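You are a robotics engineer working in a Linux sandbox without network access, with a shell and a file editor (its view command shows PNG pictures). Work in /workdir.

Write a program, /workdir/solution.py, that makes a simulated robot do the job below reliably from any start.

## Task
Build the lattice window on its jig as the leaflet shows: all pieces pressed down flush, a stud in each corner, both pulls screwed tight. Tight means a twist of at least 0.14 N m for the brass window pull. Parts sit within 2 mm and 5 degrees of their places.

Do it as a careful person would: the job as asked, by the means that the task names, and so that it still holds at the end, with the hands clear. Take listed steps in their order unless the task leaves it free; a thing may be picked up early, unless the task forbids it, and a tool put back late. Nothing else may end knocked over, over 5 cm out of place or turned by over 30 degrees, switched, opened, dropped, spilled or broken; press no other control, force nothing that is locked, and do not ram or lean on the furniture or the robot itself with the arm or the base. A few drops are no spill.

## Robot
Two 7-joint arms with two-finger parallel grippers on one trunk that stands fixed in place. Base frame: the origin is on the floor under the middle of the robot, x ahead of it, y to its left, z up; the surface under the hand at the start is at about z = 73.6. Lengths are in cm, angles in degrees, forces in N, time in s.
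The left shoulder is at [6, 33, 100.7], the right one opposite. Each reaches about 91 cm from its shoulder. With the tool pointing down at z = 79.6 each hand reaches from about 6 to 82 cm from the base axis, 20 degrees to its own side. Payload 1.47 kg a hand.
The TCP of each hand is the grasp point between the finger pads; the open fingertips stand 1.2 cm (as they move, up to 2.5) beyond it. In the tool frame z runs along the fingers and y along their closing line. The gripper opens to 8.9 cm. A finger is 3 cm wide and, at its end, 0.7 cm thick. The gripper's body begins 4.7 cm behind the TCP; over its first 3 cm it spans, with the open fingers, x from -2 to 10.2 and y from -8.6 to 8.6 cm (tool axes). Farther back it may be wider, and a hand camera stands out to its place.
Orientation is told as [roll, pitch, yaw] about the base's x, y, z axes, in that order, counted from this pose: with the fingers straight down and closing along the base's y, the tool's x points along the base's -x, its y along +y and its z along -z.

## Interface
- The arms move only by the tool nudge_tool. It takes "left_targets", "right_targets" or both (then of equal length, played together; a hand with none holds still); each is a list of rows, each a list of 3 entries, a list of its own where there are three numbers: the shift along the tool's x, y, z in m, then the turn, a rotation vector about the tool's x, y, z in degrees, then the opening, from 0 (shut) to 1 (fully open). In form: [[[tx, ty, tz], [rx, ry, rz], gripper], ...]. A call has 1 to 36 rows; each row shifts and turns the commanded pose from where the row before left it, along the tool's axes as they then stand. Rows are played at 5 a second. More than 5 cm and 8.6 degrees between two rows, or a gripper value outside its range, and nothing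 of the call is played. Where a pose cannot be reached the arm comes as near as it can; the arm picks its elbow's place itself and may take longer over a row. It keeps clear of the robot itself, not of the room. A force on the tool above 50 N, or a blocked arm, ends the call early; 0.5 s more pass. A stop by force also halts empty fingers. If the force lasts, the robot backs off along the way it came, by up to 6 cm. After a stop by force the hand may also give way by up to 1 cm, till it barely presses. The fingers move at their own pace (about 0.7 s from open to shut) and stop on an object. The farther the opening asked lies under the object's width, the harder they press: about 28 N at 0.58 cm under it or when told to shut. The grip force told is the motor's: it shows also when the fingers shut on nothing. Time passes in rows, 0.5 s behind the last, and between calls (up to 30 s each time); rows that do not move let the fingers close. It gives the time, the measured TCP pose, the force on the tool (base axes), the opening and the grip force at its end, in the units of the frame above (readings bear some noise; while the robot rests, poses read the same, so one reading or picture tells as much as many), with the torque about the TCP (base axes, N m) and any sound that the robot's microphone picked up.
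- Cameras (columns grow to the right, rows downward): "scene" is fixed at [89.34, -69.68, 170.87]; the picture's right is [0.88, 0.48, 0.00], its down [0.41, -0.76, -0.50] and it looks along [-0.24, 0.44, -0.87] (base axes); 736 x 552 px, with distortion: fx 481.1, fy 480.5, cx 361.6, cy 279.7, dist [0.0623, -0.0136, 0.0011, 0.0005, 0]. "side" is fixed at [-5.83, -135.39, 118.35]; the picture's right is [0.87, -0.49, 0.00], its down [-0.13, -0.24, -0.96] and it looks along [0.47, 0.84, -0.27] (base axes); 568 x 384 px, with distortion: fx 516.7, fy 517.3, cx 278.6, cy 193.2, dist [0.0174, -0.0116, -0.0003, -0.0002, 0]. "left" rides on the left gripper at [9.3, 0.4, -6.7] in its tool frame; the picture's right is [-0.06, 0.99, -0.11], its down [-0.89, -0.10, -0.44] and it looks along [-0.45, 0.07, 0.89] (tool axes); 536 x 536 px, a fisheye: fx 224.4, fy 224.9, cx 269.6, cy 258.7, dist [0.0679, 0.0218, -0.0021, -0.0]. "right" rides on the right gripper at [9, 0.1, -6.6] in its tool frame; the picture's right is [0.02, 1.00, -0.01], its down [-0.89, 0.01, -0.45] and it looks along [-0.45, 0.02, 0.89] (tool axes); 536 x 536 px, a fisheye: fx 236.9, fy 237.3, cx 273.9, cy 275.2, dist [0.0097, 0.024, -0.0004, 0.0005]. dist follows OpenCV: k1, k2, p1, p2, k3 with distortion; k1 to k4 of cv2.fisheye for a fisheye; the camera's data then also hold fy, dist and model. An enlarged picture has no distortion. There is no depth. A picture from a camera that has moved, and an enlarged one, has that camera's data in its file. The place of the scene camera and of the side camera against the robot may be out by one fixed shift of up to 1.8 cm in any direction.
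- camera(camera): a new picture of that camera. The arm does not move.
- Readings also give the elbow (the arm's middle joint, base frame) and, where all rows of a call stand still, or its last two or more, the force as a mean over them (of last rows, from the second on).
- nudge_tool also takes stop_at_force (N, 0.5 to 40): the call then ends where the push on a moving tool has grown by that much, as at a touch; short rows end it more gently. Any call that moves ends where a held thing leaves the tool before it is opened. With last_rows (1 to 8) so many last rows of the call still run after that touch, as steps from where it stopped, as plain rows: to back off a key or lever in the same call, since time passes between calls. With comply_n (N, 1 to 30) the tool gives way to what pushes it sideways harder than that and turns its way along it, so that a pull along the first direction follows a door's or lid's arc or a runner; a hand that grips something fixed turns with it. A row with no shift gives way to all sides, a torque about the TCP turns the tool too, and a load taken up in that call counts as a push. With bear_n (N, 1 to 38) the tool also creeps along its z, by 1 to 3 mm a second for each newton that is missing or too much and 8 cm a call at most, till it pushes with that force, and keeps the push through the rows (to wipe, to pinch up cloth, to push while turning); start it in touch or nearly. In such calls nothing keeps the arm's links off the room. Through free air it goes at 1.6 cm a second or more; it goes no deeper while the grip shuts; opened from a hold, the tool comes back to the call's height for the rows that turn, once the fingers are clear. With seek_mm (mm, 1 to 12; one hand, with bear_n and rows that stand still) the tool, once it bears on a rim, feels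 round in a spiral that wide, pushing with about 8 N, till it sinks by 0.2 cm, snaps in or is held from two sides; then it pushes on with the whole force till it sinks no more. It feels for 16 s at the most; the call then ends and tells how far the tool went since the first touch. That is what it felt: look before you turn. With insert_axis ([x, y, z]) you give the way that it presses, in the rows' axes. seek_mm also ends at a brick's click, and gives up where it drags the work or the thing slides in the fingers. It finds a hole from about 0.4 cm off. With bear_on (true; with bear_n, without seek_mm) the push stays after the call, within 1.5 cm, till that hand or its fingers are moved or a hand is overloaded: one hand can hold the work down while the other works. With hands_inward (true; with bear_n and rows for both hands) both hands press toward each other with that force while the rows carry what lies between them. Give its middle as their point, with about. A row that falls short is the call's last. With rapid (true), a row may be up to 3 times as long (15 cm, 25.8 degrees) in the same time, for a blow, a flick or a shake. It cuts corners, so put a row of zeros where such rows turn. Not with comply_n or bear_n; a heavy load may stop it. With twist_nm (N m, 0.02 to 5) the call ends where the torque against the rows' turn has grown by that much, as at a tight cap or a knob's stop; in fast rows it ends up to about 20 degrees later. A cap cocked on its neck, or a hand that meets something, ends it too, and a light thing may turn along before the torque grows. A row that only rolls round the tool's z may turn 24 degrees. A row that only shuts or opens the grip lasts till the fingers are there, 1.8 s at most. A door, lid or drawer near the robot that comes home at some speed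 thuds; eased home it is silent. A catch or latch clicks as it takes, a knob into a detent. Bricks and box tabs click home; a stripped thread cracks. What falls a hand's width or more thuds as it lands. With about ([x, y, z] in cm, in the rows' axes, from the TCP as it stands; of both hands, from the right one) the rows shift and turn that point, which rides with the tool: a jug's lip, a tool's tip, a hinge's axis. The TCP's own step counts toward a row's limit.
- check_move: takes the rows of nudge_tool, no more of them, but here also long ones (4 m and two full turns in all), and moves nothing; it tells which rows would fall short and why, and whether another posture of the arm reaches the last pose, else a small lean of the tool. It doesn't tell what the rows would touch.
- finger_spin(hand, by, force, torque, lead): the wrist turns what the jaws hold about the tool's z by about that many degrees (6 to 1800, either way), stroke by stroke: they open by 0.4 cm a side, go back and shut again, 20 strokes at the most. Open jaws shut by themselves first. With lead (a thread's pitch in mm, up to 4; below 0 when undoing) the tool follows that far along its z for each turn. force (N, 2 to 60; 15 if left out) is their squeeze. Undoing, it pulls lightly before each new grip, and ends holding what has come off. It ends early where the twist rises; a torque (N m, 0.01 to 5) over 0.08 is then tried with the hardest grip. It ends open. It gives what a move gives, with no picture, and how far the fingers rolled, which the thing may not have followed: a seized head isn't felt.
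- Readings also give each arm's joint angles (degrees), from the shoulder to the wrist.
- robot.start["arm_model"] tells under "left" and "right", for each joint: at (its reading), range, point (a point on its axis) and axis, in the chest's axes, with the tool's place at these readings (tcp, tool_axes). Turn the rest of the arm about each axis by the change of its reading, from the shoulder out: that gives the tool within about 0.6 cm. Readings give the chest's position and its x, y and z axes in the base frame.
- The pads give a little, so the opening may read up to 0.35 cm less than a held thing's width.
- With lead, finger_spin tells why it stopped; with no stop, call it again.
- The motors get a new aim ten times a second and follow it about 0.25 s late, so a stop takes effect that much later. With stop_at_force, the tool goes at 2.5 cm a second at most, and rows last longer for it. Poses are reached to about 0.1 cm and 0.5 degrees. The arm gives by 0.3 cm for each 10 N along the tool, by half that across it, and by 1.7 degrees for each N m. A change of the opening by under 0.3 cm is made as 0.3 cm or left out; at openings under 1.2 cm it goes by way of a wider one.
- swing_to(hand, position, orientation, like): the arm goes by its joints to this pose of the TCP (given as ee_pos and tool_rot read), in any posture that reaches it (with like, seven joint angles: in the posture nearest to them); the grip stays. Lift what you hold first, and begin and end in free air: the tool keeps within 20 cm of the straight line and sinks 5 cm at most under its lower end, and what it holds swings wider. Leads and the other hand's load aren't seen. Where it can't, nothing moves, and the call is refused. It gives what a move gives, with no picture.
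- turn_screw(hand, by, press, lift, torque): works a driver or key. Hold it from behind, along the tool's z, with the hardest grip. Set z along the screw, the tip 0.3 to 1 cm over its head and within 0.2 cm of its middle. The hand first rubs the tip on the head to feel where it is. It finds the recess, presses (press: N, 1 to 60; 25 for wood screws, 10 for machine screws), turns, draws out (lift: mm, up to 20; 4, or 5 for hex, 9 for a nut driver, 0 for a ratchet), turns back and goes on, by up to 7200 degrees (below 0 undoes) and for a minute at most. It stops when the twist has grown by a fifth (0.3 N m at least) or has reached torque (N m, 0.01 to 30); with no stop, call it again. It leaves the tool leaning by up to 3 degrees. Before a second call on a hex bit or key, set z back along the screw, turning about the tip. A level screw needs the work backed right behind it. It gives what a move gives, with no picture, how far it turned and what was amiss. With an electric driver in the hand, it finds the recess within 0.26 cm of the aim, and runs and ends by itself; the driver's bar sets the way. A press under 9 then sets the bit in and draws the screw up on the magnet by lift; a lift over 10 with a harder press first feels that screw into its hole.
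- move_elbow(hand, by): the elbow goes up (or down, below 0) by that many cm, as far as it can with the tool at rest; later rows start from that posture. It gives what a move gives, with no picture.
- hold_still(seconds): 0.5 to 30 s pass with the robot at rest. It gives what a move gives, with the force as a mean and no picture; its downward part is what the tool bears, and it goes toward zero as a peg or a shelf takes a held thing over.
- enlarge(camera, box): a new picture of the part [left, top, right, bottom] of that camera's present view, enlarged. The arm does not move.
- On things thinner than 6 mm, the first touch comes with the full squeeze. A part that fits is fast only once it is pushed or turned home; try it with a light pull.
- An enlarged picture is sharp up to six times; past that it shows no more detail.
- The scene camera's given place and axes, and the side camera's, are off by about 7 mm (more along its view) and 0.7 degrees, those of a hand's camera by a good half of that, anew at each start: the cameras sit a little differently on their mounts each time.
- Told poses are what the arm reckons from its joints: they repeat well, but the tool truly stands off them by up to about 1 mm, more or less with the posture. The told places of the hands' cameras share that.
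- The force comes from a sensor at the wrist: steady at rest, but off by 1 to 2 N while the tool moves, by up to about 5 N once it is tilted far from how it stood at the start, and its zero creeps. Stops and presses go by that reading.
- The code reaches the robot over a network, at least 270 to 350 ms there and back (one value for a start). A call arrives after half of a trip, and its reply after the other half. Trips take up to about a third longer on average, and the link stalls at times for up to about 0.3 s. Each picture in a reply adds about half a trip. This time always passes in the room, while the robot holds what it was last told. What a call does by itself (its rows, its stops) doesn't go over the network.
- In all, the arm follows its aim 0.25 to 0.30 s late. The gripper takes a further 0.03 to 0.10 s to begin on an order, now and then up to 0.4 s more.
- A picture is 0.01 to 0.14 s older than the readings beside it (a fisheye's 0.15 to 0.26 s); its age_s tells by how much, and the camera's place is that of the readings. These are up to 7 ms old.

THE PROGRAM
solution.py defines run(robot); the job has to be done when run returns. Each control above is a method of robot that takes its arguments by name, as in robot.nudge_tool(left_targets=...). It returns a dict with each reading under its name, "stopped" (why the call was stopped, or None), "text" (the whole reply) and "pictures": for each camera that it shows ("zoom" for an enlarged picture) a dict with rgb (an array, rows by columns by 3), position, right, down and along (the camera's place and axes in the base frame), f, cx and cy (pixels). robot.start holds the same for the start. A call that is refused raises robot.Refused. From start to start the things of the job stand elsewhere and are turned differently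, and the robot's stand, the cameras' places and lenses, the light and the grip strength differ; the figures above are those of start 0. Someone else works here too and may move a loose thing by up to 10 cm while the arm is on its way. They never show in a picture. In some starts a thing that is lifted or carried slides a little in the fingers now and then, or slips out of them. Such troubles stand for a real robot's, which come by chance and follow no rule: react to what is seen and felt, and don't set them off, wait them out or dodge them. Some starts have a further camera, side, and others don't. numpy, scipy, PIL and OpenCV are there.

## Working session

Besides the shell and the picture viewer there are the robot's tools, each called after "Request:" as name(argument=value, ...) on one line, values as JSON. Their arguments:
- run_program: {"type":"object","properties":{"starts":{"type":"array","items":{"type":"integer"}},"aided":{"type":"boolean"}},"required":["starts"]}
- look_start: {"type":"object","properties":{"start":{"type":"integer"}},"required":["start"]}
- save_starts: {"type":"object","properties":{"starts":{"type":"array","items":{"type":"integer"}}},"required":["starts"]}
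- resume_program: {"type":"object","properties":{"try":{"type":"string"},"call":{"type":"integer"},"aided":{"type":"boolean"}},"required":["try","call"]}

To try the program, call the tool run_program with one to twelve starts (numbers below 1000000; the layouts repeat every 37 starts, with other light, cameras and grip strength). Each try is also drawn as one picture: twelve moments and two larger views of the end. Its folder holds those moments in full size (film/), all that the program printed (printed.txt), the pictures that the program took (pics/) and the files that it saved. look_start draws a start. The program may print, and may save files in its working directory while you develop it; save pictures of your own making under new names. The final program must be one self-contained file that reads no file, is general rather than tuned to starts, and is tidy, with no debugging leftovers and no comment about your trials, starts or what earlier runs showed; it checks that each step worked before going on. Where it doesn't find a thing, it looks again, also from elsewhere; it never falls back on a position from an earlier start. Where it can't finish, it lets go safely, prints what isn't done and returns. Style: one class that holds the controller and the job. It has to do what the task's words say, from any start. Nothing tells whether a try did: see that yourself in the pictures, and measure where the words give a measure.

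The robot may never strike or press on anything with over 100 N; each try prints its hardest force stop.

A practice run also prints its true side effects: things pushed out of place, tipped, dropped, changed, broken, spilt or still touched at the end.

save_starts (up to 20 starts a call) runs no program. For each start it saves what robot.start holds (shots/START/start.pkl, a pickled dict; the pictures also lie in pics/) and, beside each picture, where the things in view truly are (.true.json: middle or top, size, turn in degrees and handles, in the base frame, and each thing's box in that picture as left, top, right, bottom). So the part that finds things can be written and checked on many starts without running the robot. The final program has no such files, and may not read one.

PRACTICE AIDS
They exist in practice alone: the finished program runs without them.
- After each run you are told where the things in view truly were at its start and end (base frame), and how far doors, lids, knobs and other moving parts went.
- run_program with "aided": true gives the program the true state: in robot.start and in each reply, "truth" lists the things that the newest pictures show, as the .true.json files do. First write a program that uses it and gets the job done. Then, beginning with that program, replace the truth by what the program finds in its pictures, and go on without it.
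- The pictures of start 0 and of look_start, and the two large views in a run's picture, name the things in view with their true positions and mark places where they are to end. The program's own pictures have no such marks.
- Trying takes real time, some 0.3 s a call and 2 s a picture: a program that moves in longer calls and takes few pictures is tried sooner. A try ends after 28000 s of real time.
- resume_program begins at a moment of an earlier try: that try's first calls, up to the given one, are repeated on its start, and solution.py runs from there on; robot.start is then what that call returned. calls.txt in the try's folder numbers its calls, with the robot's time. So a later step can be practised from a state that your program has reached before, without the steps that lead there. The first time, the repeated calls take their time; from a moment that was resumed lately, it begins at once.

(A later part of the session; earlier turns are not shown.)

```bash
cd /workdir && cat src/a_geometry.py src/b_models.py src/c_vision.py
```

```text
"""Builds the lattice window on its jig with a two-armed robot.

Lengths are in cm, angles in degrees and poses are 4 x 4 matrices. Every part
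is a set of convex solids, and is located by fitting its outline to the
pictures of the hand cameras.
"""
import functools
import itertools
from types import SimpleNamespace as Record

import cv2
import numpy as np
from scipy import ndimage
from scipy.optimize import linear_sum_assignment
from scipy.spatial.transform import Rotation

X, Y, Z = np.eye(3)
inverse = np.linalg.inv
norm = np.linalg.norm


# ---------------------------------------------------------------- geometry

def shift(x, y, z):
    pose = np.eye(4)
    pose[:3, 3] = x, y, z
    return pose


def turn(vector):
    """The pose that turns by a rotation vector."""
    pose = np.eye(4)
    pose[:3, :3] = cv2.Rodrigues(np.radians(np.asarray(vector, float)))[0]
    return pose


def turn_of(pose):
    return Rotation.from_matrix(pose[:3, :3]).as_rotvec(degrees=True)


def turn_between(a, b):
    """The smallest rotation vector that takes direction a to direction b."""
    axis = np.cross(a, b)
    angle = np.degrees(np.arctan2(norm(axis), np.dot(a, b)))
    if norm(axis) < 1e-9:
        axis = np.cross(a, X if abs(a[0]) < 0.9 else Y)
    return axis / norm(axis) * angle


def angle_between(a, b):
    return norm(turn_between(a, b))


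def heading(vector):
    return np.degrees(np.arctan2(vector[1], vector[0]))


def wrap(angle):
    return (angle + 180) % 360 - 180


def apply(pose, points):
    return np.asarray(points, float) @ pose[:3, :3].T + pose[:3, 3]


def raised(pose, height):
    return shift(0, 0, height) @ pose


def nudged(pose, change):
    """The pose shifted and turned by six numbers, in its own axes."""
    return pose @ shift(*change[:3]) @ turn(change[3:6])


def blend(start, goal, count):
    """So many evenly spaced poses after start, the last of them the goal."""
    move, twist = goal[:3, 3] - start[:3, 3], turn_of(inverse(start) @ goal)
    return [shift(*move * k / count) @ start @ turn(twist * k / count) for k in range(1, count + 1)]


def box(xs, ys, zs):
    return np.array(list(itertools.product(xs, ys, zs)), float)


def lathe(*rings):
    """A round convex solid from (radius, height) rings."""
    angles = np.arange(20) * np.pi / 10
    return np.array([[r * np.cos(a), r * np.sin(a), z] for r, z in rings for a in angles])


# ---------------------------------------------------------------- the kit

HEIGHT = 1.8                                   # of every wooden piece
BOARD = 1.2                                    # the jig's board above the table
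FLUSH = 0.25                                   # the most that a seated part may feel proud
TIGHT = 0.26                                   # N m, well over the 0.14 that a pull needs
LONG_TEETH = (-11.0, -6.6, -2.2, 2.2, 6.6, 11.0)
SHORT_TEETH = (-6.9, -2.3, 2.3, 6.9)
RACK_HOLES = [(x, 0.0, 2.2) for x in (-12.5, -7.5, -2.5, 2.5, 7.5, 12.5)]


def wooden(name, length, width, height, solids, teeth=()):
    """A wooden shape: origin under its middle, x along it, z up as it is built in."""
    return Record(name=name, length=length, width=width, height=height, solids=solids,
                  teeth=teeth, turned=False, material="warm", spacing=0.4)


def piece(name, length, width):
    """A half-lapped piece; the long ones have their teeth on top, the short ones below."""
    teeth, back, crest = (LONG_TEETH, 0, HEIGHT) if length > 25 else (SHORT_TEETH, HEIGHT, 0)
    half, sides = (teeth[1] - teeth[0]) / 2 - 0.62, (-width / 2, width / 2)
    shoulder = crest + 0.2 * np.sign(back - crest)
    solids = [box((-length / 2, length / 2), sides, (back, HEIGHT / 2))]
    solids += [np.vstack([box((x - half, x + half), sides, (HEIGHT / 2, shoulder)),
                          box((x - half + 0.2, x + half - 0.2), sides, (crest,))]) for x in teeth]
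    return wooden(name, length, width, HEIGHT, solids, teeth)


def turned(name, material, width, pin, head, depths, *sections):
    """A stud or pull: origin at the tip of its pin, z towards its head."""
    return Record(name=name, material=material, width=width, pin=pin, head=head,
                  grips=list(itertools.product((0, -0.9, 0.9), depths)),
                  height=sections[-1][-1][1], solids=[lathe(*rings) for rings in sections],
                  turned=True, spacing=0.2)


def guide(xs, ys, bevelled_xs, bevelled_ys):
    """The bevelled top of one of the jig's white guides."""
    return np.vstack([box(xs, ys, (0.5,)), box(bevelled_xs, bevelled_ys, (0.8,))])


LONG_FRAME = piece("long frame piece", 30, 2.4)
LONG_BAR = piece("long lattice bar", 30, 1.2)
SHORT_FRAME = piece("short frame piece", 22, 2.4)
SHORT_BAR = piece("short lattice bar", 22, 1.2)
RACK = wooden("rack", 29, 3.6, 2.2, [box((-14.5, 14.5), (-1.8, 1.8), (0, 2.2))])
STUD = turned("stud", "dark", 1.6, 1.5, 2.0, (0.6, 0.33, 0.08),
              [(0.22, 0), (0.39, 0.3), (0.39, 1.5)],
              [(0.79, 1.5), (0.79, 2.45), (0.58, 2.8), (0.2, 2.95)])
PULL = turned("pull", "warm", 2.5, 0.8, 2.35, (0.75, 0.3),
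              [(0.22, 0), (0.3, 0.1), (0.3, 0.8)], [(1.1, 0.8), (1.1, 1.0)],
              [(0.5, 1.0), (0.5, 1.6)], [(1.02, 1.6), (1.26, 1.85), (1.26, 2.85), (1.02, 3.1)])

MOUTHS = [Record(solids=[lathe((radius, 0))], material="dark", spacing=0.1) for radius in (0.31, 0.4, 0.47)]
LEAFLET = [np.vstack([box((2,), (-21, 21), (3,)), box((17,), (-21, 21), (27,))])]

# The jig's frame: origin on the middle of its board, x along the short pieces.
QUARTER = [guide((0.62, 3.98), (10, 12), (0.92, 3.68), (10.3, 11.7)),
           guide((5.22, 8.58), (10, 12), (5.52, 8.28), (10.3, 11.7)),
           guide((11.02, 12.02), (8, 14), (11.32, 11.72), (8.3, 13.7))]
END_GUIDE = guide((-11, 11), (15.02, 16.02), (-10.7, 10.7), (15.32, 15.72))
GUIDES = Record(solids=[solid * [a, b, 1] for solid in QUARTER for a in (1, -1) for b in (1, -1)]
                + [END_GUIDE, END_GUIDE * [1, -1, 1]], material="white", spacing=0.4)

# The leaflet's steps in their order: a shape and its places in the jig's frame.
STEPS = [
    (LONG_FRAME, [shift(x, 0, 0) @ turn(90 * Z) for x in (9.8, -9.8)]),
    (LONG_BAR, [shift(x, 0, 0) @ turn(90 * Z) for x in (4.6, 0, -4.6)]),
    (SHORT_FRAME, [shift(0, y, 0) for y in (-13.8, 13.8)]),
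    (SHORT_BAR, [shift(0, y, 0) for y in (-8.8, -4.4, 0, 4.4, 8.8)]),
    (STUD, [shift(x, y, HEIGHT - STUD.pin) for x in (9.8, -9.8) for y in (-13.8, 13.8)]),
    (PULL, [shift(0, y, HEIGHT - PULL.pin) for y in (-13.8, 13.8)]),
]


# ---------------------------------------------------------------- the hand

HANDS = {"right": -1, "left": 1}
DOWN = np.diag([-1.0, 1, -1, 1])
FULL_OPENING = 8.9


def tip_depth(opening):
    """How far the fingertips stand beyond the TCP."""
    return float(np.interp(opening, [0, 1.2, 2.4, 4, 6, 8.9], [2.41, 2.5, 2.5, 2.38, 2.1, 1.2]))


def tool_pose(position, yaw, pitch=0.0):
    """Fingers down; a positive pitch leans the wrist away from the camera's side."""
    return shift(*position) @ turn(yaw * Z) @ turn(pitch * Y) @ DOWN


def hand_solids(opening):
    """The fingers, their links and the gripper's body, in the tool's frame."""
    pad, tip = opening / 2, tip_depth(opening)
    finger = [box((-1.5, 1.5), (pad, pad + 0.7), (tip - 1.1, tip)),
              box((-1.5, 1.5), (pad, pad + 1.25), (tip - 4.3, tip - 1.1)),
              np.vstack([box((-1.5, 1.5), (pad, pad + 1.5), (tip - 4.3,)),
                         box((-1.0, 1.0), (pad, 6.3 + 0.26 * opening), (-6.5, tip - 7.4))])]
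    body = np.vstack([box((-2, 2), (-5.4, 5.4), (-5.7,)), box((-3.3, 3.3), (-6, 6), (-13,))])
    return [solid * [1, side, 1] for solid in finger for side in (1, -1)] + [body]


# ---------------------------------------------------------------- pictures

def camera_pose(picture):
    pose = shift(*picture["position"])
    axes = np.column_stack([picture["right"], picture["down"], picture["along"]])
    pose[:3, :3] = Rotation.from_matrix(axes).as_matrix()
    return pose


def make_view(picture):
    """A picture with its camera and a channel and a mask for each material."""
    rgb = cv2.GaussianBlur(picture["rgb"].astype(np.float32), (0, 0), 0.7)
    red, green, blue = cv2.split(rgb)
    high, low = rgb.max(2), rgb.min(2)
    grey = (low > 0.72 * high) & (low > 45)
    if grey.sum() < 100:
        grey = np.ones_like(grey)
    grey &= low >= np.percentile(low[grey], 40)
    blue = blue * float(np.percentile(red[grey] / (blue[grey] + 1), 35))
    level = max(float(np.median(low[grey])), 100.0)
    warmth = (red - blue) / (red + blue + 25)
    channels = {"warm": red - blue, "white": low, "dark": -np.minimum(high, 0.8 * level)}
    masks = {"warm": warmth > 0.13, "dark": high < 0.27 * level}
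    lens = {key: value for key, value in picture.items() if key != "rgb"}
    pose = camera_pose(picture)
    return Record(lens=lens, told=pose, pose=pose, rgb=rgb, level=level, channels=channels,
                  masks=masks, clear=np.ones(low.shape, bool))


def project(view, points, pose=None):
    """The pixels at which points of the base frame appear."""
    pose = view.pose if pose is None else pose
    x, y, z = np.moveaxis((np.asarray(points) - pose[:3, 3]) @ pose[:3, :3], -1, 0)
    lens = view.lens
    if lens.get("model") == "fisheye":
        radius = np.hypot(x, y) + 1e-9
        angle = np.minimum(np.arctan2(radius, z), 1.6)
        scale = angle * np.polyval([*lens["dist"][::-1], 1], angle ** 2) / radius
    else:
        scale = 1 / np.maximum(z, 0.05 * np.hypot(x, y) + 1e-6)
        if lens.get("model") == "radial":
            square = np.minimum((x * x + y * y) * scale ** 2, 2)
            scale = scale * (1 + square * (lens["dist"][0] + square * lens["dist"][1]))
    return np.stack([x * scale * lens["f"] + lens["cx"],
                     y * scale * lens.get("fy", lens["f"]) + lens["cy"]], -1)


def sample(image, pixels):
    """An image's values at a list or grid of pixels; zero outside it."""
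    pixels = np.asarray(pixels, np.float32)
    if pixels.size == 0:
        return np.zeros(pixels.shape[:-1], np.float32)
    values = cv2.remap(np.asarray(image, np.float32), pixels.reshape(len(pixels), -1, 2),
                       None, cv2.INTER_LINEAR)
    return values.reshape(pixels.shape[:-1] + image.shape[2:])


def grown(mask, pixels):
    disc = cv2.getStructuringElement(cv2.MORPH_ELLIPSE, (2 * pixels + 1, 2 * pixels + 1))
    return cv2.dilate(mask.astype(np.uint8), disc) > 0


def rim(view, solid, spacing):
    """Points along the outline of a convex solid, and the outline's direction at each."""
    rays = solid - view.pose[:3, 3]
    middle = (rays / norm(rays, axis=1, keepdims=True)).mean(0)
    local = rays @ turn(turn_between(Z, middle))[:3, :3]
    flat = local[:, :2] / np.maximum(local[:, 2:], 1e-3) * 1000
    corners = solid[cv2.convexHull(flat.astype(np.float32), returnPoints=False).ravel()]
    sides = np.roll(corners, -1, 0) - corners
    counts = np.ceil(norm(sides, axis=1) / spacing + 1e-6).astype(int)
    side = np.repeat(np.arange(len(corners)), counts)
    steps = sides[side] / counts[side, None]
    index = np.arange(len(side)) - (np.cumsum(counts) - counts)[side]
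    return corners[side] + steps * index[:, None], steps


def silhouette(view, solids, pose=np.eye(4)):
    mask = np.zeros(view.clear.shape, np.uint8)
    for solid in solids:
        pixels = project(view, rim(view, apply(pose, solid), 1.0)[0])
        cv2.fillPoly(mask, [np.round(pixels * 8).astype(np.int32)], 1, shift=3)
    return mask > 0


def within(view, solids, points):
    """Which points a view shows inside the outline of one of the convex solids."""
    rays = points - view.pose[:3, 3]
    inside = np.zeros(len(points), bool)
    for solid in solids:
        corners, sides = rim(view, solid, 100)
        walls = np.cross(corners - view.pose[:3, 3], sides)
        inside |= (rays @ walls.T > 0.003 * norm(walls, axis=1)).all(1)
    return inside


def match_outline(view, shape, pose, reach, hidden=None):
    """Pairs points on a shape's outline with the picture's edges, within reach (cm) of them."""
    solids = [apply(pose, solid) for solid in shape.solids]
    rims = [rim(view, solid, shape.spacing) for solid in solids]
    steps = np.vstack([step for _, step in rims])
    points = np.vstack([start for start, _ in rims]) + steps / 2
    pixels = project(view, points)
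    along = project(view, points + 0.05 * steps) - pixels
    normals = along[:, ::-1] * [1, -1] / (norm(along, axis=1, keepdims=True) + 1e-12)
    usable = view.clear if hidden is None else view.clear & ~hidden
    keep = sample(silhouette(view, solids), pixels + 2 * normals) < 0.5
    keep &= (sample(usable, pixels) > 0.99) & ~within(view, solids, points)
    points, pixels, normals = points[keep], pixels[keep], normals[keep]
    match = Record(view=view, points=points, pixels=pixels, normals=normals, sought=len(points))
    if not len(points):
        return match
    limit = np.clip(reach * view.lens["f"] / norm(points - view.pose[:3, 3], axis=1), 3, 60)
    offsets = np.arange(-np.ceil(limit.max()) - 2, np.ceil(limit.max()) + 2.1, 0.5)
    lines = pixels[:, None] + offsets[:, None] * normals[:, None]
    profile = sample(view.channels[shape.material], lines)
    valid = sample(usable, lines) > 0.99
    drop = (profile[:, :-4] - profile[:, 4:]) * (valid[:, :-4] & valid[:, 4:])
    before, here, after = drop[:, :-2], drop[:, 1:-1], drop[:, 2:]
    offsets = offsets[3:-3]
    nearness = 1 - 0.6 * (offsets / limit[:, None]) ** 2
    score = here * nearness * ((here >= before) & (here >= after) & (nearness >= 0.4))
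    row, best = np.arange(len(points)), score.argmax(1)
    before, here, after = before[row, best], here[row, best], after[row, best]
    offset = offsets[best] + 0.25 * (after - before) / np.maximum(2 * here - before - after, 1e-3)
    found = (score[row, best] > 0) & (here > max(7, 0.25 * np.percentile(here, 80)))
    match.points = apply(inverse(pose), points[found])
    match.pixels = (pixels + offset[:, None] * normals)[found]
    match.normals = normals[found]
    return match


def misses(match, pose, camera=None):
    """By how many pixels each matched point lies outside its edge."""
    pixels = project(match.view, apply(pose, match.points), camera)
    return ((pixels - match.pixels) * match.normals).sum(1)


def solve(residuals, values, spread, steps=3):
    """Robust least squares on pixel residuals; each value is expected within its spread of zero."""
    values, spread = np.array(values, float), np.maximum(spread, 1e-4)
    for _ in range(steps):
        miss = residuals(values)
        if len(miss) < 6:
            break
        slopes = np.column_stack([(residuals(values + 1e-3 * step) - miss) * 1e3
                                  for step in np.eye(len(values))])
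        scale = max(0.7, 1.5 * np.median(np.abs(miss)))
        weights = 0.2 / scale ** 2 / (1 + (miss / (2 * scale)) ** 2) ** 2
        normal = slopes.T @ (slopes * weights[:, None]) + np.diag(spread ** -2.0)
        values -= np.linalg.solve(normal, slopes.T @ (weights * miss) + values / spread ** 2)
    return values


def fit_outlines(sights, pose, spread, reaches):
    """Refines a pose from (view, shape, hidden mask) triples.

    Also gives the share of the visible outline that lies on edges.
    """
    change = np.zeros(7)

    def residuals(values):
        moved = nudged(pose, values)
        return np.concatenate([misses(match, moved) for match in matches]) + values[6]

    for reach in reaches:
        matches = [match_outline(view, shape, nudged(pose, change), reach, hidden)
                   for view, shape, hidden in sights]
        change = solve(residuals, change, [*spread, 0.15])
    sought = max(sum(match.sought for match in matches), 15)
    return nudged(pose, change), (np.abs(residuals(change)) < 2.5).sum() / sought
```

```bash
cd /workdir && cat src/d_finding.py src/e_room.py
```

```text
# ---------------------------------------------------------------- finding things

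def plan_grid(xs, ys, z, cell):
    """Points of a level plane; rows run along x and columns along y."""
    x, y = np.meshgrid(np.arange(*xs, cell), np.arange(*ys, cell), indexing="ij")
    return np.stack([x, y, np.full_like(x, z)], -1)


def find_jig(view, height):
    """Searches a view from above for the pattern of white guides on their dark board."""
    cell, half = 0.3, 70
    x, y = view.pose[:2, 3]
    guesses = []
    for z in height + np.array([-1.5, 0, 1.5]):
        grid = plan_grid((x - 42, x + 42), (y - 48, y + 48), z + 0.6, cell)
        plan = sample(view.channels["white"], project(view, grid))
        plan = cv2.morphologyEx(plan, cv2.MORPH_TOPHAT, np.ones((11, 11)))
        plan = cv2.GaussianBlur(plan, (0, 0), 1)
        for yaw in range(-90, 90, 2):
            pattern = np.zeros((2 * half + 1,) * 2, np.float32)
            for solid in GUIDES.solids:
                corners = apply(turn(yaw * Z), solid)[:, 1::-1] / cell + half
                cv2.fillConvexPoly(pattern, cv2.convexHull(np.round(corners).astype(np.int32)), 1)
            scores = cv2.matchTemplate(plan, pattern, cv2.TM_CCOEFF)
            _, score, _, (column, row) = cv2.minMaxLoc(scores)
            guesses.append((score, *grid[row + half, column + half, :2], z, yaw))
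    _, x, y, z, yaw = max(guesses)
    return fit_outlines([(view, GUIDES, None)], shift(x, y, z) @ turn(yaw * Z),
                        [1, 1, 2, 0.5, 0.5, 3], (0.8, 0.5, 0.3, 0.2))


def calibrate(views, jig, height_spread):
    """Finds the jig's pose and how a hand camera truly sits, from views of the guides."""
    values = np.zeros(11)

    def placed(values):
        return nudged(jig, [*values[6:9], 0, 0, values[9]])

    def residuals(values):
        return values[10] + np.concatenate(
            [misses(match, placed(values), nudged(match.view.told, values)) for match in matches])

    for reach in (1.0, 0.7, 0.4, 0.25, 0.15):
        for view in views:
            view.pose = nudged(view.told, values)
        matches = [match_outline(view, GUIDES, placed(values), reach) for view in views]
        values = solve(residuals, values, [0.4] * 3 + [0.5] * 3 + [2, 2, height_spread, 3, 0.3])
    share = (np.abs(residuals(values)) < 1.5).sum() / max(sum(m.sought for m in matches), 1)
    return placed(values), nudged(np.eye(4), values), share


def agreement(views, images, grid):
    """The mean of per-view images at the points of a grid, and how many views see each point."""
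    total, count = np.zeros(grid.shape[:-1], np.float32), np.zeros(grid.shape[:-1], np.float32)
    for view, image in zip(views, images):
        pixels = project(view, grid)
        seen = sample(view.clear, pixels) > 0.99
        total += seen * sample(image, pixels)
        count += seen
    return total / np.maximum(count, 1), count


def sweep(plan, yaws):
    """Yields a plan turned so that each yaw runs along its rows, with the way back."""
    side = int(np.hypot(*plan.shape)) + 2
    for yaw in yaws:
        cos, sin = np.cos(np.radians(yaw)), np.sin(np.radians(yaw))
        back = np.array([[sin, cos, 0], [cos, -sin, 0]])
        back[:, 2] = np.array(plan.shape[::-1]) / 2 - back[:, :2] @ [side / 2, side / 2]
        flags = cv2.INTER_LINEAR | cv2.WARP_INVERSE_MAP
        yield yaw, cv2.warpAffine(plan, back, (side, side), flags=flags), back


def find_leaflet(views, jig):
    """The middle of the leaflet's lower edge, x pointing behind it; a long dark-to-white step."""
    cell, (x, y, z) = 0.3, jig[:3, 3]
    grid = plan_grid((x + 8, x + 38), (y - 55, y + 55), z - 0.8, cell)
    images = [np.log(np.maximum(view.channels["white"] * ~view.masks["warm"], 90)) for view in views]
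    plan = sum(sign * agreement(views, images, grid + 0.5 * sign * X)[0] for sign in (1, -1))
    local = np.abs(apply(inverse(jig), grid))
    plan *= (np.abs(plan) < 1.2) & ((local[..., 0] > 13.5) | (local[..., 1] > 17))
    guesses = []
    for yaw, turned_plan, back in sweep(np.clip(plan, -0.4, 0.4), np.arange(60, 120, 0.75)):
        _, score, _, at = cv2.minMaxLoc(cv2.blur(turned_plan, (int(42 / cell), 2)))
        guesses.append((score, yaw, *(back @ [*at, 1])[::-1] * cell + grid[0, 0, :2]))
    score, yaw, x, y = max(guesses)
    log("leaflet", score, x, y, yaw - 90)
    return shift(x, y, z - BOARD) @ turn((yaw - 90) * Z) if score > 0.12 else None


def covered(view, things, material="warm"):
    """The part of a view that known things of a material fill."""
    mask = np.zeros(view.clear.shape, bool)
    for thing in things:
        if thing.shape.material == material:
            mask |= silhouette(view, thing.shape.solids, thing.pose)
    return mask


def fill_of(views, shape, pose):
    """The share of a shape's silhouette that shows wood."""
    masks = [silhouette(view, shape.solids, pose) & view.clear for view in views]
    wood = sum((mask & view.masks["warm"]).sum() for view, mask in zip(views, masks))
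    return wood / max(sum(mask.sum() for mask in masks), 50)


def rolled(shape, pose, quarters):
    """A piece's pose after it is rolled by quarter turns on the plane that it lies on."""
    height = shape.width if quarters % 2 else shape.height
    return pose @ shift(0, 0, height / 2) @ turn(90 * quarters * X) @ shift(0, 0, -shape.height / 2)


def quarters_of(pose):
    """By how many quarter turns a piece lies rolled."""
    return int(round(heading([pose[2, 2], pose[2, 1]]) / 90)) % 4


def fit_wooden(views, shape, pose, others, level=True, reaches=(0.8, 0.4, 0.2)):
    """Fits a wooden thing near a pose; gives the pose and a score from 0 to 1."""
    line = apply(pose, np.outer(np.linspace(-0.5, 0.5, 9) * shape.length, X))
    views = [view for view in views if sample(view.clear, project(view, line)).mean() > 0.2]
    views = sorted(views, key=lambda view: norm((view.pose - pose)[:2, 3]))[:4]
    if not views:
        return pose, 0.0
    sights = [(view, shape, grown(covered(view, others), 1)) for view in views]
    spread = [1, 1, 0.05, 0.2, 0.1, 4] if level else [1, 1, 1, 12, 5, 5]
    pose, share = fit_outlines(sights, pose, spread, reaches)
    return pose, share * fill_of(views, shape, pose)


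def wood_guesses(views, shapes, known, xs, ys, floor):
    """Places where rectangles of the shapes match the wood seen just above a floor, best first."""
    cell = 0.2
    grid = plan_grid(xs, ys, floor + HEIGHT / 2, cell)
    plan = agreement(views, [view.masks["warm"] for view in views], grid)[0] ** 3
    plan *= 1 - 0.65 * agreement(views, [covered(view, known) for view in views], grid)[0] ** 3
    guesses = []
    for yaw, turned_plan, back in sweep(plan, np.arange(0, 180, 1.5)):
        for shape in shapes:
            length, width = int(shape.length / cell) | 1, int(shape.width / cell + 0.5) | 1
            inner, wider, longer = (cv2.boxFilter(turned_plan, -1, size, normalize=False) for size in
                                    ((length, width), (length, width + 8), (length + 14, width)))
            score = (inner / (length * width) - 0.8 * (wider - inner) / (8 * length)
                     - 0.5 * (longer - inner) / (14 * width))
            while True:
                _, best, _, (u, v) = cv2.minMaxLoc(score)
                if best < 0.3:
                    break
                score[max(v - 8, 0):v + 9, max(u - 60, 0):u + 61] = 0
                x, y = (back @ [u, v, 1])[::-1] * cell + grid[0, 0, :2]
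                guesses.append((best, shape, shift(x, y, floor) @ turn(yaw * Z)))
    return [guess[1:] for guess in sorted(guesses, key=lambda guess: -guess[0])]


def coincide(shape, pose, thing):
    """Whether a wooden shape at a pose would largely lie inside a known thing."""
    if thing.shape.turned:
        return False
    line = np.outer(np.linspace(-0.5, 0.5, 15) * shape.length, X) + shape.height / 2 * Z
    local = np.abs(apply(inverse(thing.pose) @ pose, line) - thing.shape.height / 2 * Z)
    return (local < [thing.shape.length / 2, thing.shape.width / 2 + 0.5, 1.4]).all(1).mean() > 0.35


def find_wooden(views, wanted, known, xs, ys, floor, level=True):
    """Finds as many of the wanted wooden shapes as the views show, level or lying anyhow."""
    wanted, found, tried = list(wanted), [], []
    shapes = list({shape.name: shape for shape in wanted}.values())
    for shape, guess in wood_guesses(views, shapes, known, xs, ys, floor) if wanted else []:
        spare = [index for index, other in enumerate(wanted) if other is shape]
        rivals = known + found + [thing for thing in tried if thing.shape is shape]
        if not spare or len(tried) > 5 or any(coincide(shape, guess, thing) for thing in rivals):
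            continue
        reaches = (0.8, 0.4, 0.2) if level else (1.2, 0.9, 0.6, 0.4, 0.2)
        fits = [fit_wooden(views, shape, rolled(shape, guess, quarters), known + found, level, reaches)
                for quarters in range(1 if level or shape is RACK else 4)]
        pose, score = max(fits, key=lambda fit: fit[1] - 0.03 * bool(quarters_of(fit[0])))
        log("  wood", shape.name, pose[:3, 3], heading(pose[:3, 0]), np.array([f[1] for f in fits])) if score < 0.85 or not level else None
        if score > 0.65 and not any(coincide(shape, pose, thing) for thing in known + found):
            found.append(Record(shape=shape, pose=pose, place=None))
            del wanted[spare[0]]
        else:
            tried.append(Record(shape=shape, pose=guess))
    return found


def evidence(view, shape, others):
    """For each pixel, from -1 to 1, how much it looks like a stud or a pull."""
    if shape is STUD:
        shade = -view.channels["dark"] + 1.5 * np.maximum(view.channels["warm"] - 14, 0)
        image = np.clip((0.36 * view.level - shade) / (0.16 * view.level), -1, 1)
        regions, _ = ndimage.label(image < 0.3)
        glints = (np.bincount(regions.ravel()) < (0.11 * view.lens["f"]) ** 2)[regions]
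        image[glints & (regions > 0) & (view.channels["warm"] < 30)] = 0.3
    else:
        image = np.where(view.masks["warm"], 1.0, -1.0)
        image[view.masks["dark"] & (view.channels["warm"] < 18)] = -0.2
    explained = grown(covered(view, others, shape.material), int(1 + view.lens["f"] / 250))
    return (np.where(explained, np.minimum(image, 0.1), image) * view.clear).astype(np.float32)


def head_of(thing):
    return apply(thing.pose, thing.shape.head * Z)


def axis_pose(shape, head, axis):
    """The pose of a stud or pull with its head at a point and its axis along a direction."""
    return (shift(*head) @ turn(heading(axis) * Z) @ turn(angle_between(Z, axis) * Y)
            @ shift(0, 0, -shape.head))


def pixel_size(view, point):
    """How many cm a pixel of an enlarged view covers at a point."""
    local = apply(inverse(view.pose), point)
    return norm(local) * max(local[2] / norm(local), 0.3) ** 1.5 / view.lens["f"]


def support(views, images, shape, pose):
    """The evidence inside a small shape's silhouette, as square cm a view."""
    vertices = apply(pose, np.vstack(shape.solids))
    cuts = np.cumsum([len(solid) for solid in shape.solids])[:-1]
    total = 0.0
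    for view, image in zip(views, images):
        pixels = project(view, vertices)
        left, top = np.clip(pixels.min(0), 0, None).astype(int)
        right, bottom = np.clip(pixels.max(0) + 2, 0, None).astype(int)
        patch = image[top:bottom, left:right]
        if patch.size:
            mask = np.zeros(patch.shape, np.uint8)
            for part in np.split(((pixels - [left, top]) * 8).astype(np.int32), cuts):
                cv2.fillConvexPoly(mask, cv2.convexHull(part), 1, shift=3)
            total += (patch * mask).sum() * view.pixel ** 2
    return total / len(views)


def contrast(view, image, shape, pose):
    """From 0 to 1, how much more a silhouette looks like its shape than the band around it does."""
    inside = silhouette(view, shape.solids, pose)
    band = grown(inside, int(np.clip(0.6 / view.pixel, 3, 30))) & ~inside
    if not inside.any():
        return 0.0
    return (image[inside] > -0.5).mean() - (image[band] > 0.2).mean()


def fit_turned(views, shape, head, others, table, axes=None):
    """Finds how a stud or pull lies whose head is near a point; gives its pose and a score."""
    images = [evidence(view, shape, others) for view in views]
    for view in views:
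        view.pixel = pixel_size(view, head)
    vertices = np.vstack(shape.solids)

    def worth(head, axis):
        pose = axis_pose(shape, head, axis)
        sunk = max(0, table - 0.15 - apply(pose, vertices)[:, 2].min())
        return support(views, images, shape, pose) - 2 * sunk, head, axis

    def climb(best, sizes):
        for size in sizes:
            sideways = turn(turn_between(Z, best[2]))[:3, :2].T
            for move, lean in [(way, 0) for way in (X, Y, Z)] + [(0, way) for way in sideways]:
                for sign in (size, -size):
                    axis = best[2] + sign * lean
                    trial = worth(best[1] + sign * move, axis / norm(axis))
                    if trial[0] > best[0]:
                        best = trial
                        break
        return best

    if axes is None:
        axes = [Z, -Z] + [(turn(yaw * Z) @ turn(tilt * Y))[:3, 2]
                          for tilt in (40, 85, 135) for yaw in range(0, 360, 45)]
    head = climb(worth(np.asarray(head, float), axes[0]), (0.6, 0.4, 0.3))[1]
    trials = sorted((climb(worth(head, axis), (0.4, 0.3, 0.2)) for axis in axes), key=lambda t: -t[0])
    _, head, axis = max((climb(trial, (0.2, 0.15, 0.1, 0.1, 0.06, 0.04, 0.03, 0.02))
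                         for trial in trials[:4]), key=lambda trial: trial[0])
    pose = axis_pose(shape, head, axis)
    return pose, float(np.mean([contrast(view, image, shape, pose) for view, image in zip(views, images)]))


def track_turned(view, shape, pose, others, ways):
    """Shifts a stud or pull along some directions onto its image; gives the pose and a score."""
    image = evidence(view, shape, others)
    view.pixel = pixel_size(view, pose[:3, 3])
    for size, way in itertools.product((0.2, 0.2, 0.1, 0.05, 0.025, 0.012), ways):
        pose = max((shift(*sign * size * way) @ pose for sign in (0, 1, -1)),
                   key=lambda trial: support([view], [image], shape, trial))
    return pose, contrast(view, image, shape, pose)


def turned_guesses(views, shape, known, xs, ys, table):
    """Points that look like the head of a stud or pull from several views, best first."""
    cell = 0.2
    images = [evidence(view, shape, known) for view in views]
    size, guesses = shape.width / cell, []
    for height in np.arange(0.8, 5.7, 0.6):
        grid = plan_grid(xs, ys, table + height, cell)
        plan, count = agreement(views, images, grid)
        plan = ((plan + 1) / 2) ** 2
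        score = cv2.GaussianBlur(plan, (0, 0), 0.25 * size) - cv2.GaussianBlur(plan, (0, 0), 0.8 * size)
        score *= np.interp(count, [0, 1, 2], [0, 0.5, 1])
        peaks = (score == ndimage.maximum_filter(score, 11)) & (score > 0.13)
        guesses += zip(score[peaks], grid[peaks])
    heads = []
    for score, head in sorted(guesses, key=lambda guess: -guess[0]):
        if all(norm((head - other) * [1, 1, 0.5]) > 0.9 * shape.width for _, other in heads):
            heads.append((score, head))
    return heads[:25]


# ---------------------------------------------------------------- room for the hand

@functools.lru_cache(maxsize=None)
def hand_points(opening):
    """Points on the undersides of the fingers, gripper, camera and wrist, in the tool's frame."""
    pad, tip = opening / 2, tip_depth(opening)
    across, links = np.linspace(-1.5, 1.5, 9), np.linspace(0, 1, 6)[:, None]
    side = np.vstack([
        box(across, (pad, pad + 0.35, pad + 0.7), (tip, tip - 0.55)),
        box(across, (pad, pad + 0.9, pad + 1.25), (tip - 1.1,)),
        box(across[::2], (pad, pad + 1.25), (tip - 2, tip - 3, tip - 4.3)),
        *[(1 - links) * [1.5 * x, pad + 1.5, tip - 4.3] + links * [x, 6.3 + 0.26 * opening, tip - 7.4]
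          for x in (-1, 1)]])
    return np.vstack([side, side * [1, -1, 1],
                      box((-2, 0, 2), np.linspace(-5.5, 5.5, 7), (-5.5,)),
                      box((-5.2,), (-1.7, 0, 1.7), (-9, -13.5)),
                      box((9.2, 10.2), (-1.6, 0, 1.6), (-5.9,)),
                      box((7.6, 11.7), (-1.6, 0, 1.6), (-7.9,)),
                      lathe((5.5, -19), (6.5, -24), (6.5, -28))[::2]])


def prism(middle, direction, half_length, half_width, radius, top):
    """An obstacle: a rounded rectangle that stands on the table."""
    yaw = np.radians(heading(direction))
    return [*middle[:2], np.cos(yaw), np.sin(yaw), half_length, half_width, radius, top]


def prisms_of(thing):
    shape, pose = thing.shape, thing.pose
    if shape.turned:
        return [prism(apply(pose, solid).mean(0), pose[:3, 2],
                      np.ptp(solid[:, 2]) / 2 * norm(pose[:2, 2]) * 0.6, 0, solid[:, 0].max(),
                      apply(pose, solid)[:, 2].max()) for solid in shape.solids]
    across = np.cross(Z, pose[:3, 0])
    cuts = np.linspace(-0.5, 0.5, 2 if abs(pose[2, 0]) < 0.01 else 7) * shape.length
    parts = [apply(pose, box(ends, (-shape.width / 2, shape.width / 2), (0, shape.height)))
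             for ends in zip(cuts, cuts[1:])]
    return [prism(part.mean(0), pose[:3, 0], (cuts[1] - cuts[0]) / 2, np.ptp(part @ across) / 2,
                  0, part[:, 2].max()) for part in parts]


def jig_prisms(jig):
    solids = GUIDES.solids + [box((-12.2, 12.2), (-16.2, 16.2), (0,))]
    return [prism(apply(jig, solid).mean(0), jig[:3, 0], *np.ptp(solid[:, :2], axis=0) / 2,
                  0, apply(jig, solid)[:, 2].max()) for solid in solids]


def gap_to(prisms, points):
    """The least distance of points from obstacles, below zero inside one; 3 cm at the most."""
    points = points[points[:, 2] < prisms[:, 7].max() + 3]
    if not len(points):
        return 3.0
    middle = points[:, :2].mean(0)
    span = norm(points[:, :2] - middle, axis=1).max() + norm(prisms[:, 4:6], axis=1) + 4
    x, y, cos, sin, length, width, radius, top = prisms[norm(prisms[:, :2] - middle, axis=1) < span].T
    dx, dy, above = points[:, :1] - x, points[:, 1:2] - y, points[:, 2:] - top
    a, b = np.abs(dx * cos + dy * sin) - length, np.abs(dy * cos - dx * sin) - width
    beside = np.hypot(np.maximum(a, 0), np.maximum(b, 0)) + np.minimum(np.maximum(a, b), 0) - radius
    gaps = np.hypot(np.maximum(beside, 0), np.maximum(above, 0)) + np.minimum(np.maximum(beside, above), 0)
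    return float(gaps.min(initial=3.0))


def backed(pose, distance):
    """A tool's pose raised along its finger pads, as nearly straight up as they allow."""
    up = Z - pose[2, 1] * pose[:3, 1]
    return shift(*distance * up / norm(up)) @ pose


def bar_grasp(along, yaw, pitch, depth, top=HEIGHT):
    """The tool's pose in a piece's frame, its lowest corner so deep under the piece's top."""
    tip = [along, 0, top - depth + 1.5 * np.sin(np.radians(pitch))]
    return tool_pose(tip, yaw, pitch) @ shift(0, 0, -2.5)


def hole(shape, pose, cost, place=None):
    """A target for a stud or pull, from the pose that it has when seated there."""
    mouth = apply(pose, shape.pin * Z)
    return Record(pose=pose, place=place, mouth=mouth, surface=mouth[2], leeway=shape.pin - 0.5,
                  spins=range(0, 360, 15), cost=cost)


def tipped(shape, pose, angle):
    """A piece's pose when it is tipped over one of its long lower edges."""
    edge = -np.sign(angle) * shape.width / 2
    return pose @ shift(0, edge, 0) @ turn(angle * X) @ shift(0, -edge, 0)
```

```bash
cd /workdir && cat src/f_control.py
```

```text
# ---------------------------------------------------------------- the robot and its job

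class WindowBuilder:
    """Drives the two arms and builds the window."""

    def __init__(self, robot):
        self.robot = robot
        self.reading = robot.start
        self.aim = {hand: self.tool(hand) for hand in HANDS}
        self.opening = {hand: FULL_OPENING for hand in HANDS}
        self.lens = {hand: make_view(robot.camera(camera=hand)["pictures"][hand]) for hand in HANDS}
        self.mount = {hand: inverse(self.tool(hand)) @ self.lens[hand].told for hand in HANDS}
        self.mount_error = {hand: np.eye(4) for hand in HANDS}
        self.table = 73.6
        self.jig = None
        self.jig_for = {}
        self.leaflet = None
        self.things = []
        self.active = None
        self.setbacks = 0
        self.chance = np.random.default_rng(0)

    # ------------------------------------------------------------ moving

    def tool(self, hand):
        """The measured pose of a hand's tool."""
        pose = shift(*self.reading[hand + "_ee_pos"])
        angles = self.reading[hand + "_tool_rot"]
        pose[:3, :3] = Rotation.from_euler("xyz", angles, degrees=True).as_matrix()
        return pose @ DOWN

    def shoulder(self, hand):
        joint = self.robot.start["arm_model"][hand]["point"][0]
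        return np.add(self.robot.start["chest position"], joint)

    def bearing(self, hand, pose):
        """The direction from the shoulder to the wrist."""
        return heading(apply(pose, [0, 0, -24.7]) - self.shoulder(hand))

    def rows(self, hand, poses):
        steps = [inverse(a) @ b for a, b in zip([self.aim[hand]] + poses, poses)]
        opening = float(np.clip(self.opening[hand] / FULL_OPENING, 0, 1))
        return [[(step[:3, 3] / 100).tolist(), turn_of(step).tolist(), opening] for step in steps]

    def play(self, hand, poses, **options):
        """Moves through poses, one a row. Gives why the robot stopped early, or None."""
        for first in range(0, len(poses), 36):
            part = poses[first:first + 36]
            targets = {hand + "_targets": self.rows(hand, part)}
            self.reading = self.robot.nudge_tool(**targets, **options)
            if self.reading["stopped"]:
                log("  STOP", self.reading["stopped"][:90], self.tool(hand)[:3, 3] - self.table * Z) if "asked" not in self.reading["stopped"] else None
                self.aim[hand] = self.nearest_on_path(hand, [self.aim[hand]] + part)
                return self.reading["stopped"]
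            self.aim[hand] = part[-1]
        return None

    def nearest_on_path(self, hand, poses):
        """Where the aim lies after a stop: on the rows' line, as far as the tool got."""
        tool = self.tool(hand)
        path = [poses[0]] + [pose for a, b in zip(poses, poses[1:]) for pose in blend(a, b, 20)]
        gaps = [norm((pose - tool)[:3] * [5, 5, 5, 1]) for pose in path]
        return path[int(np.argmin(gaps))] if min(gaps) < 0.4 else tool

    def line(self, hand, goal, step=2.0, rest=0, **options):
        """A straight move, so many cm a row, then so many rows at rest."""
        change = inverse(self.aim[hand]) @ goal
        count = max(norm(change[:3, 3]) / step, norm(turn_of(change)) / min(8, 4 * step), 1)
        poses = blend(self.aim[hand], goal, int(np.ceil(count)))
        return self.play(hand, poses + [goal] * rest, **options)

    def arc(self, hand, start, goal, step):
        """Poses from start to goal that turn the wrist the way its last joint allows."""
        leans = [turn_between(-Z, pose[:3, 2]) for pose in (start, goal)]
        yaws = [heading(-(turn(-lean) @ pose)[:3, 0]) for lean, pose in zip(leans, (start, goal))]
        twists = [HANDS[hand] * self.reading[hand + "_joint angles"][6], 0]
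        for index, pose in enumerate((start, goal)):
            near = self.bearing(hand, pose) + 180 + twists[index]
            yaws[index] = near + wrap(yaws[index] - near)
        ends = [np.r_[pose[:3, 3], lean, yaw] for pose, lean, yaw in zip((start, goal), leans, yaws)]
        change = ends[1] - ends[0]
        count = max(norm(change[:3]) / step, (norm(change[3:6]) + abs(change[6])) / 8, 1)
        return [shift(*at[:3]) @ turn(at[3:6]) @ turn(at[6] * Z) @ DOWN
                for at in np.linspace(*ends, int(np.ceil(count)) + 1)[1:]]

    def travel(self, hand, goal, clearance=9.0, step=3.5):
        """Rises to a height over the table, crosses over and sinks to the goal."""
        start, floor = self.aim[hand], self.table + clearance
        over = [raised(pose, max(0, floor - pose[2, 3])) for pose in (start, goal)]
        counts = [int(np.ceil((a[2, 3] - b[2, 3]) / 2 - 1e-6)) for a, b in zip(over, (start, goal))]
        return self.play(hand, blend(start, over[0], counts[0]) + self.arc(hand, *over, step)
                         + blend(over[1], goal, counts[1]) + [goal] * 2)

    def settle(self, hand, goal):
        """Comes down onto a pose by a clear step, since the arm ignores very small ones."""
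        for _ in range(3):
            stopped = self.line(hand, raised(goal, 0.35), 1.0) or self.play(hand, [goal] * 3)
            error = inverse(goal) @ self.tool(hand)
            distance, angle = norm(error[:3, 3]), norm(turn_of(error))
            if stopped or distance > 1 or angle > 4:
                return stopped or "the pose is out of reach"
            if distance < 0.075 and angle < 0.45:
                break
            self.aim[hand] = blend(goal, self.tool(hand), 5)[3]
        return None

    def grip(self, hand, opening):
        """Moves the fingers and gives the opening that they reach."""
        self.opening[hand] = opening
        self.play(hand, [self.aim[hand]] * 2)
        return self.reading[hand + "_width"]

    def swing(self, hand, goal):
        """Goes by the joints, into the posture with the elbow up."""
        angles = Rotation.from_matrix((goal @ DOWN)[:3, :3]).as_euler("xyz", degrees=True)
        like = [-HANDS[hand] * self.bearing(hand, goal), 0, 0, 110, 0, 70, 0]
        try:
            self.reading = self.robot.swing_to(hand=hand, position=goal[:3, 3].tolist(),
                                               orientation=angles.tolist(), like=like)
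        except self.robot.Refused:
            log("swing refused")
            return self.travel(hand, goal)
        self.aim[hand] = self.tool(hand)
        return self.reading["stopped"]

    def park(self, hand):
        """Takes a hand out of the way, high in front of its own shoulder."""
        home = tool_pose([40, 38 * HANDS[hand], 103], 180)
        self.travel(hand, home, clearance=16, step=4.5)
        joints = self.reading[hand + "_joint angles"]
        if max(abs(joints[2]), abs(joints[4])) > 30:
            self.swing(hand, home)

    def use(self, hand):
        """One hand works at a time; the other one waits parked."""
        if self.active not in (None, hand):
            self.park(self.active)
        self.active = hand
        self.place_jig(self.jig_for.get(hand, self.jig))

    def place_jig(self, jig):
        self.jig = jig
        for thing in self.things:
            if thing.place is not None:
                thing.pose = jig @ thing.place

    # ------------------------------------------------------------ looking

    def look(self, hand, at=None, half=160):
        """A view from a hand's camera: all of it, or enlarged around a point."""
        lens = self.lens[hand]
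        size = lens.clear.shape[0]
        if at is None:
            view = make_view(self.robot.camera(camera=hand)["pictures"][hand])
            rows, columns = np.indices(view.clear.shape)
            view.clear = np.hypot(columns - view.lens["cx"], rows - view.lens["cy"]) < 0.485 * size
        else:
            camera = self.tool(hand) @ self.mount[hand] @ self.mount_error[hand]
            half = int(np.clip(half, 45, 175))
            u, v = np.clip(project(lens, at, camera), half, size - half).astype(int).tolist()
            reply = self.robot.enlarge(camera=hand, box=[u - half, v - half, u + half, v + half])
            view = make_view(reply["pictures"]["zoom"])
        view.tool = view.told @ inverse(self.mount[hand])
        view.pose = view.told @ self.mount_error[hand]
        fingers = silhouette(view, hand_solids(self.reading[hand + "_width"]), view.tool)
        view.clear &= ~grown(fingers, int(2 + 0.012 * view.lens["f"]))
        keep(self, view)
        return view

    def look_down(self, hand, x, y, height=29.0, half=160, at=None):
        """A view from straight above a point, or from as near to that as the arm reaches."""
        self.use(hand)
        self.opening[hand] = FULL_OPENING
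        at = [x + 5, y, self.table] if at is None else at
        goal = tool_pose([x - 5.3, y, self.table + height - 9.8], 180, 25)
        while self.stretch(hand, goal) > 61:
            goal[:2, 3] += 0.02 * (self.shoulder(hand) - goal[:3, 3])[:2]
        self.travel(hand, goal, step=4.5)
        return self.look(hand, None if half is None else at, half)

    def stretch(self, hand, pose):
        """The distance from the shoulder to the wrist joint; the arm spans 64.7 at most."""
        x, y, z = apply(inverse(pose), self.shoulder(hand))
        return np.hypot(np.hypot(x, y) - 7.6, z + 24.7)

    def locate_jig(self):
        """Finds the jig, and calibrates each hand's camera on it."""
        for hand, x, y in (("right", 62, -5), ("left", 62, 20), ("right", 62, -30), ("left", 50, 0)):
            view = self.look_down(hand, x, y, 31, None)
            jig, share = find_jig(view, self.table + BOARD)
            log("jig", jig[:3, 3], heading(jig[:3, 0]), share)
            if share > 0.6:
                self.jig = shift(*jig[:3, 3]) @ turn(heading(jig[:3, 0]) * Z)
                self.table = self.jig[2, 3] - BOARD
                if all(self.calibrate_hand(side) for side in HANDS):
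                    return True
        return False

    def calibrate_hand(self, hand):
        """Views the guides from three sides and feels for the height of the board."""
        x, y, z = self.jig[:3, 3]
        x = min(x, 67)
        views = [self.look_down(hand, x, y, 26, None)]
        for twist in (-80, 80):
            spot = [x - 4, y + 4 * HANDS[hand], z + 13]
            yaw = self.bearing(hand, tool_pose(spot, 0)) + 180 + twist
            self.travel(hand, tool_pose(spot, yaw))
            views.append(self.look(hand))
        self.jig, _, share = calibrate(views, self.jig, 1.0)
        if share < 0.6:
            return False
        grid = apply(self.jig, plan_grid((-12, 12), (-10, 10), 0, 0.25))
        empty = sample(views[0].masks["warm"], project(views[0], grid + 1.5 * Z)) < 0.5
        room = np.minimum(ndimage.distance_transform_edt(np.pad(empty, 1))[1:-1, 1:-1] * 0.25, 6)
        worth = room - 0.05 * norm(grid - self.shoulder(hand), axis=2)
        worth[norm(grid[..., :2] - self.shoulder(hand)[:2], axis=2) > 70] -= 10
        spot = grid[np.unravel_index(worth.argmax(), worth.shape)]
        self.opening[hand] = 1.2
        self.travel(hand, tool_pose(spot + 4.5 * Z, 180))
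        if not self.line(hand, tool_pose(spot + 0.5 * Z, 180), 0.2, stop_at_force=3):
            return False
        log("touch", self.jig[2, 3], self.tool(hand)[2, 3] - tip_depth(1.2))
        self.jig[2, 3] = self.tool(hand)[2, 3] - tip_depth(1.2)
        self.table = self.jig[2, 3] - BOARD
        self.line(hand, raised(self.aim[hand], 7))
        self.opening[hand] = FULL_OPENING
        self.jig, self.mount_error[hand], share = calibrate(views, self.jig, 0.01)
        log("calibrated", hand, self.jig[:3, 3], heading(self.jig[:3, 0]), self.mount_error[hand][:3, 3], turn_of(self.mount_error[hand]), share)
        self.jig_for[hand] = self.jig
        return share > 0.6

    def survey_views(self):
        """Overlapping views from above of the whole table, from other spots after a setback."""
        x, y = self.jig[:2, 3] + self.chance.uniform(-1, 1, 2) * min(2 * self.setbacks, 5)
        spots = {"left": [(4, 5), (-17, 8), (-17, 32), (4, 24), (2, 44)],
                 "right": [(4, -12), (-17, -12), (-17, -36), (4, -30), (0, -50)]}
        return [self.look_down(hand, x + dx, y + dy)
                for hand in sorted(HANDS, key=lambda hand: hand != self.active)
                for dx, dy in spots[hand]]

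    def survey(self):
        """Finds every loose thing anew."""
        views, (x, y) = self.survey_views(), self.jig[:2, 3]
        area = (min(x - 30, 34), x + 38), (y - 78, y + 75)
        if self.leaflet is None:
            self.leaflet = find_leaflet(views, self.jig)
        for view in views if self.leaflet is not None else ():
            view.clear &= ~silhouette(view, LEAFLET, self.leaflet)
        before = self.loose(STUD) + self.loose(PULL)
        self.things = [thing for thing in self.things if thing.place is not None]
        for height, level in ((0, True), (0.4, False), (1.7, False), (3, False)):
            wanted = [shape for shape in (RACK, LONG_FRAME, LONG_BAR, SHORT_FRAME, SHORT_BAR)
                      for _ in range(self.missing(shape))]
            self.things += find_wooden(views, wanted, self.things, *area, self.table + height, level)
        for shape in (PULL, STUD):
            guesses = turned_guesses(views, shape, self.things, *area, self.table)
            self.confirm(shape, guesses, [thing for thing in before if thing.shape is shape])
        log("survey missing", [(s.name, self.missing(s)) for s in [RACK] + [s for s, _ in STEPS] if self.missing(s)], "views", views[0].index)

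    def confirm(self, shape, guesses, before):
        """Keeps the studs or pulls that are seen where they were, and looks closely for the rest."""
        self.things += [thing for thing in before if any(
            score > 0.3 and norm((head - head_of(thing)) * [1, 1, 0.2]) < 0.6 for score, head in guesses)]
        for score, head in guesses[:self.missing(shape) + 4 + 2 * self.setbacks]:
            thing = Record(shape=shape, pose=axis_pose(shape, head, Z), place=None)
            if self.missing(shape) and not self.known(thing) and self.inspect(thing):
                log("  guess", float(score))
                self.things.append(thing)

    def known(self, thing):
        """Whether another stud or pull is known to be where this one seems to be."""
        return any(other.shape is thing.shape
                   and norm((head_of(other) - head_of(thing))[:2]) < 0.7 * thing.shape.width
                   for other in self.others(thing))

    def inspect(self, thing):
        """Finds just how a stud or pull lies, from three close views; tells whether it is there."""
        shape, head = thing.shape, head_of(thing)
        hand = min(HANDS, key=lambda hand: norm(head - self.shoulder(hand)) - 5 * (hand == self.active))
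        views = [self.look_down(hand, head[0] + dx, head[1] + dy, 18.5, 60, head)
                 for dx, dy in ((-8, -8), (4, 0), (-8, 8))]
        thing.pose, score = fit_turned(views, shape, head, self.others(thing), self.table)
        log("inspect", shape.name, head_of(thing) - self.table * Z, thing.pose[:3, 2], score, "views", views[0].index)
        if abs(thing.pose[2, 2]) > 0.995:
            thing.pose = axis_pose(shape, head_of(thing), Z * np.sign(thing.pose[2, 2]))
        lowest = apply(thing.pose, np.vstack(shape.solids))[:, 2].min()
        for floor in (self.table, self.jig[2, 3]):
            if abs(floor - lowest) < 0.25:
                thing.pose = raised(thing.pose, floor - lowest)
        return score > 0.62 and not self.known(thing)
```

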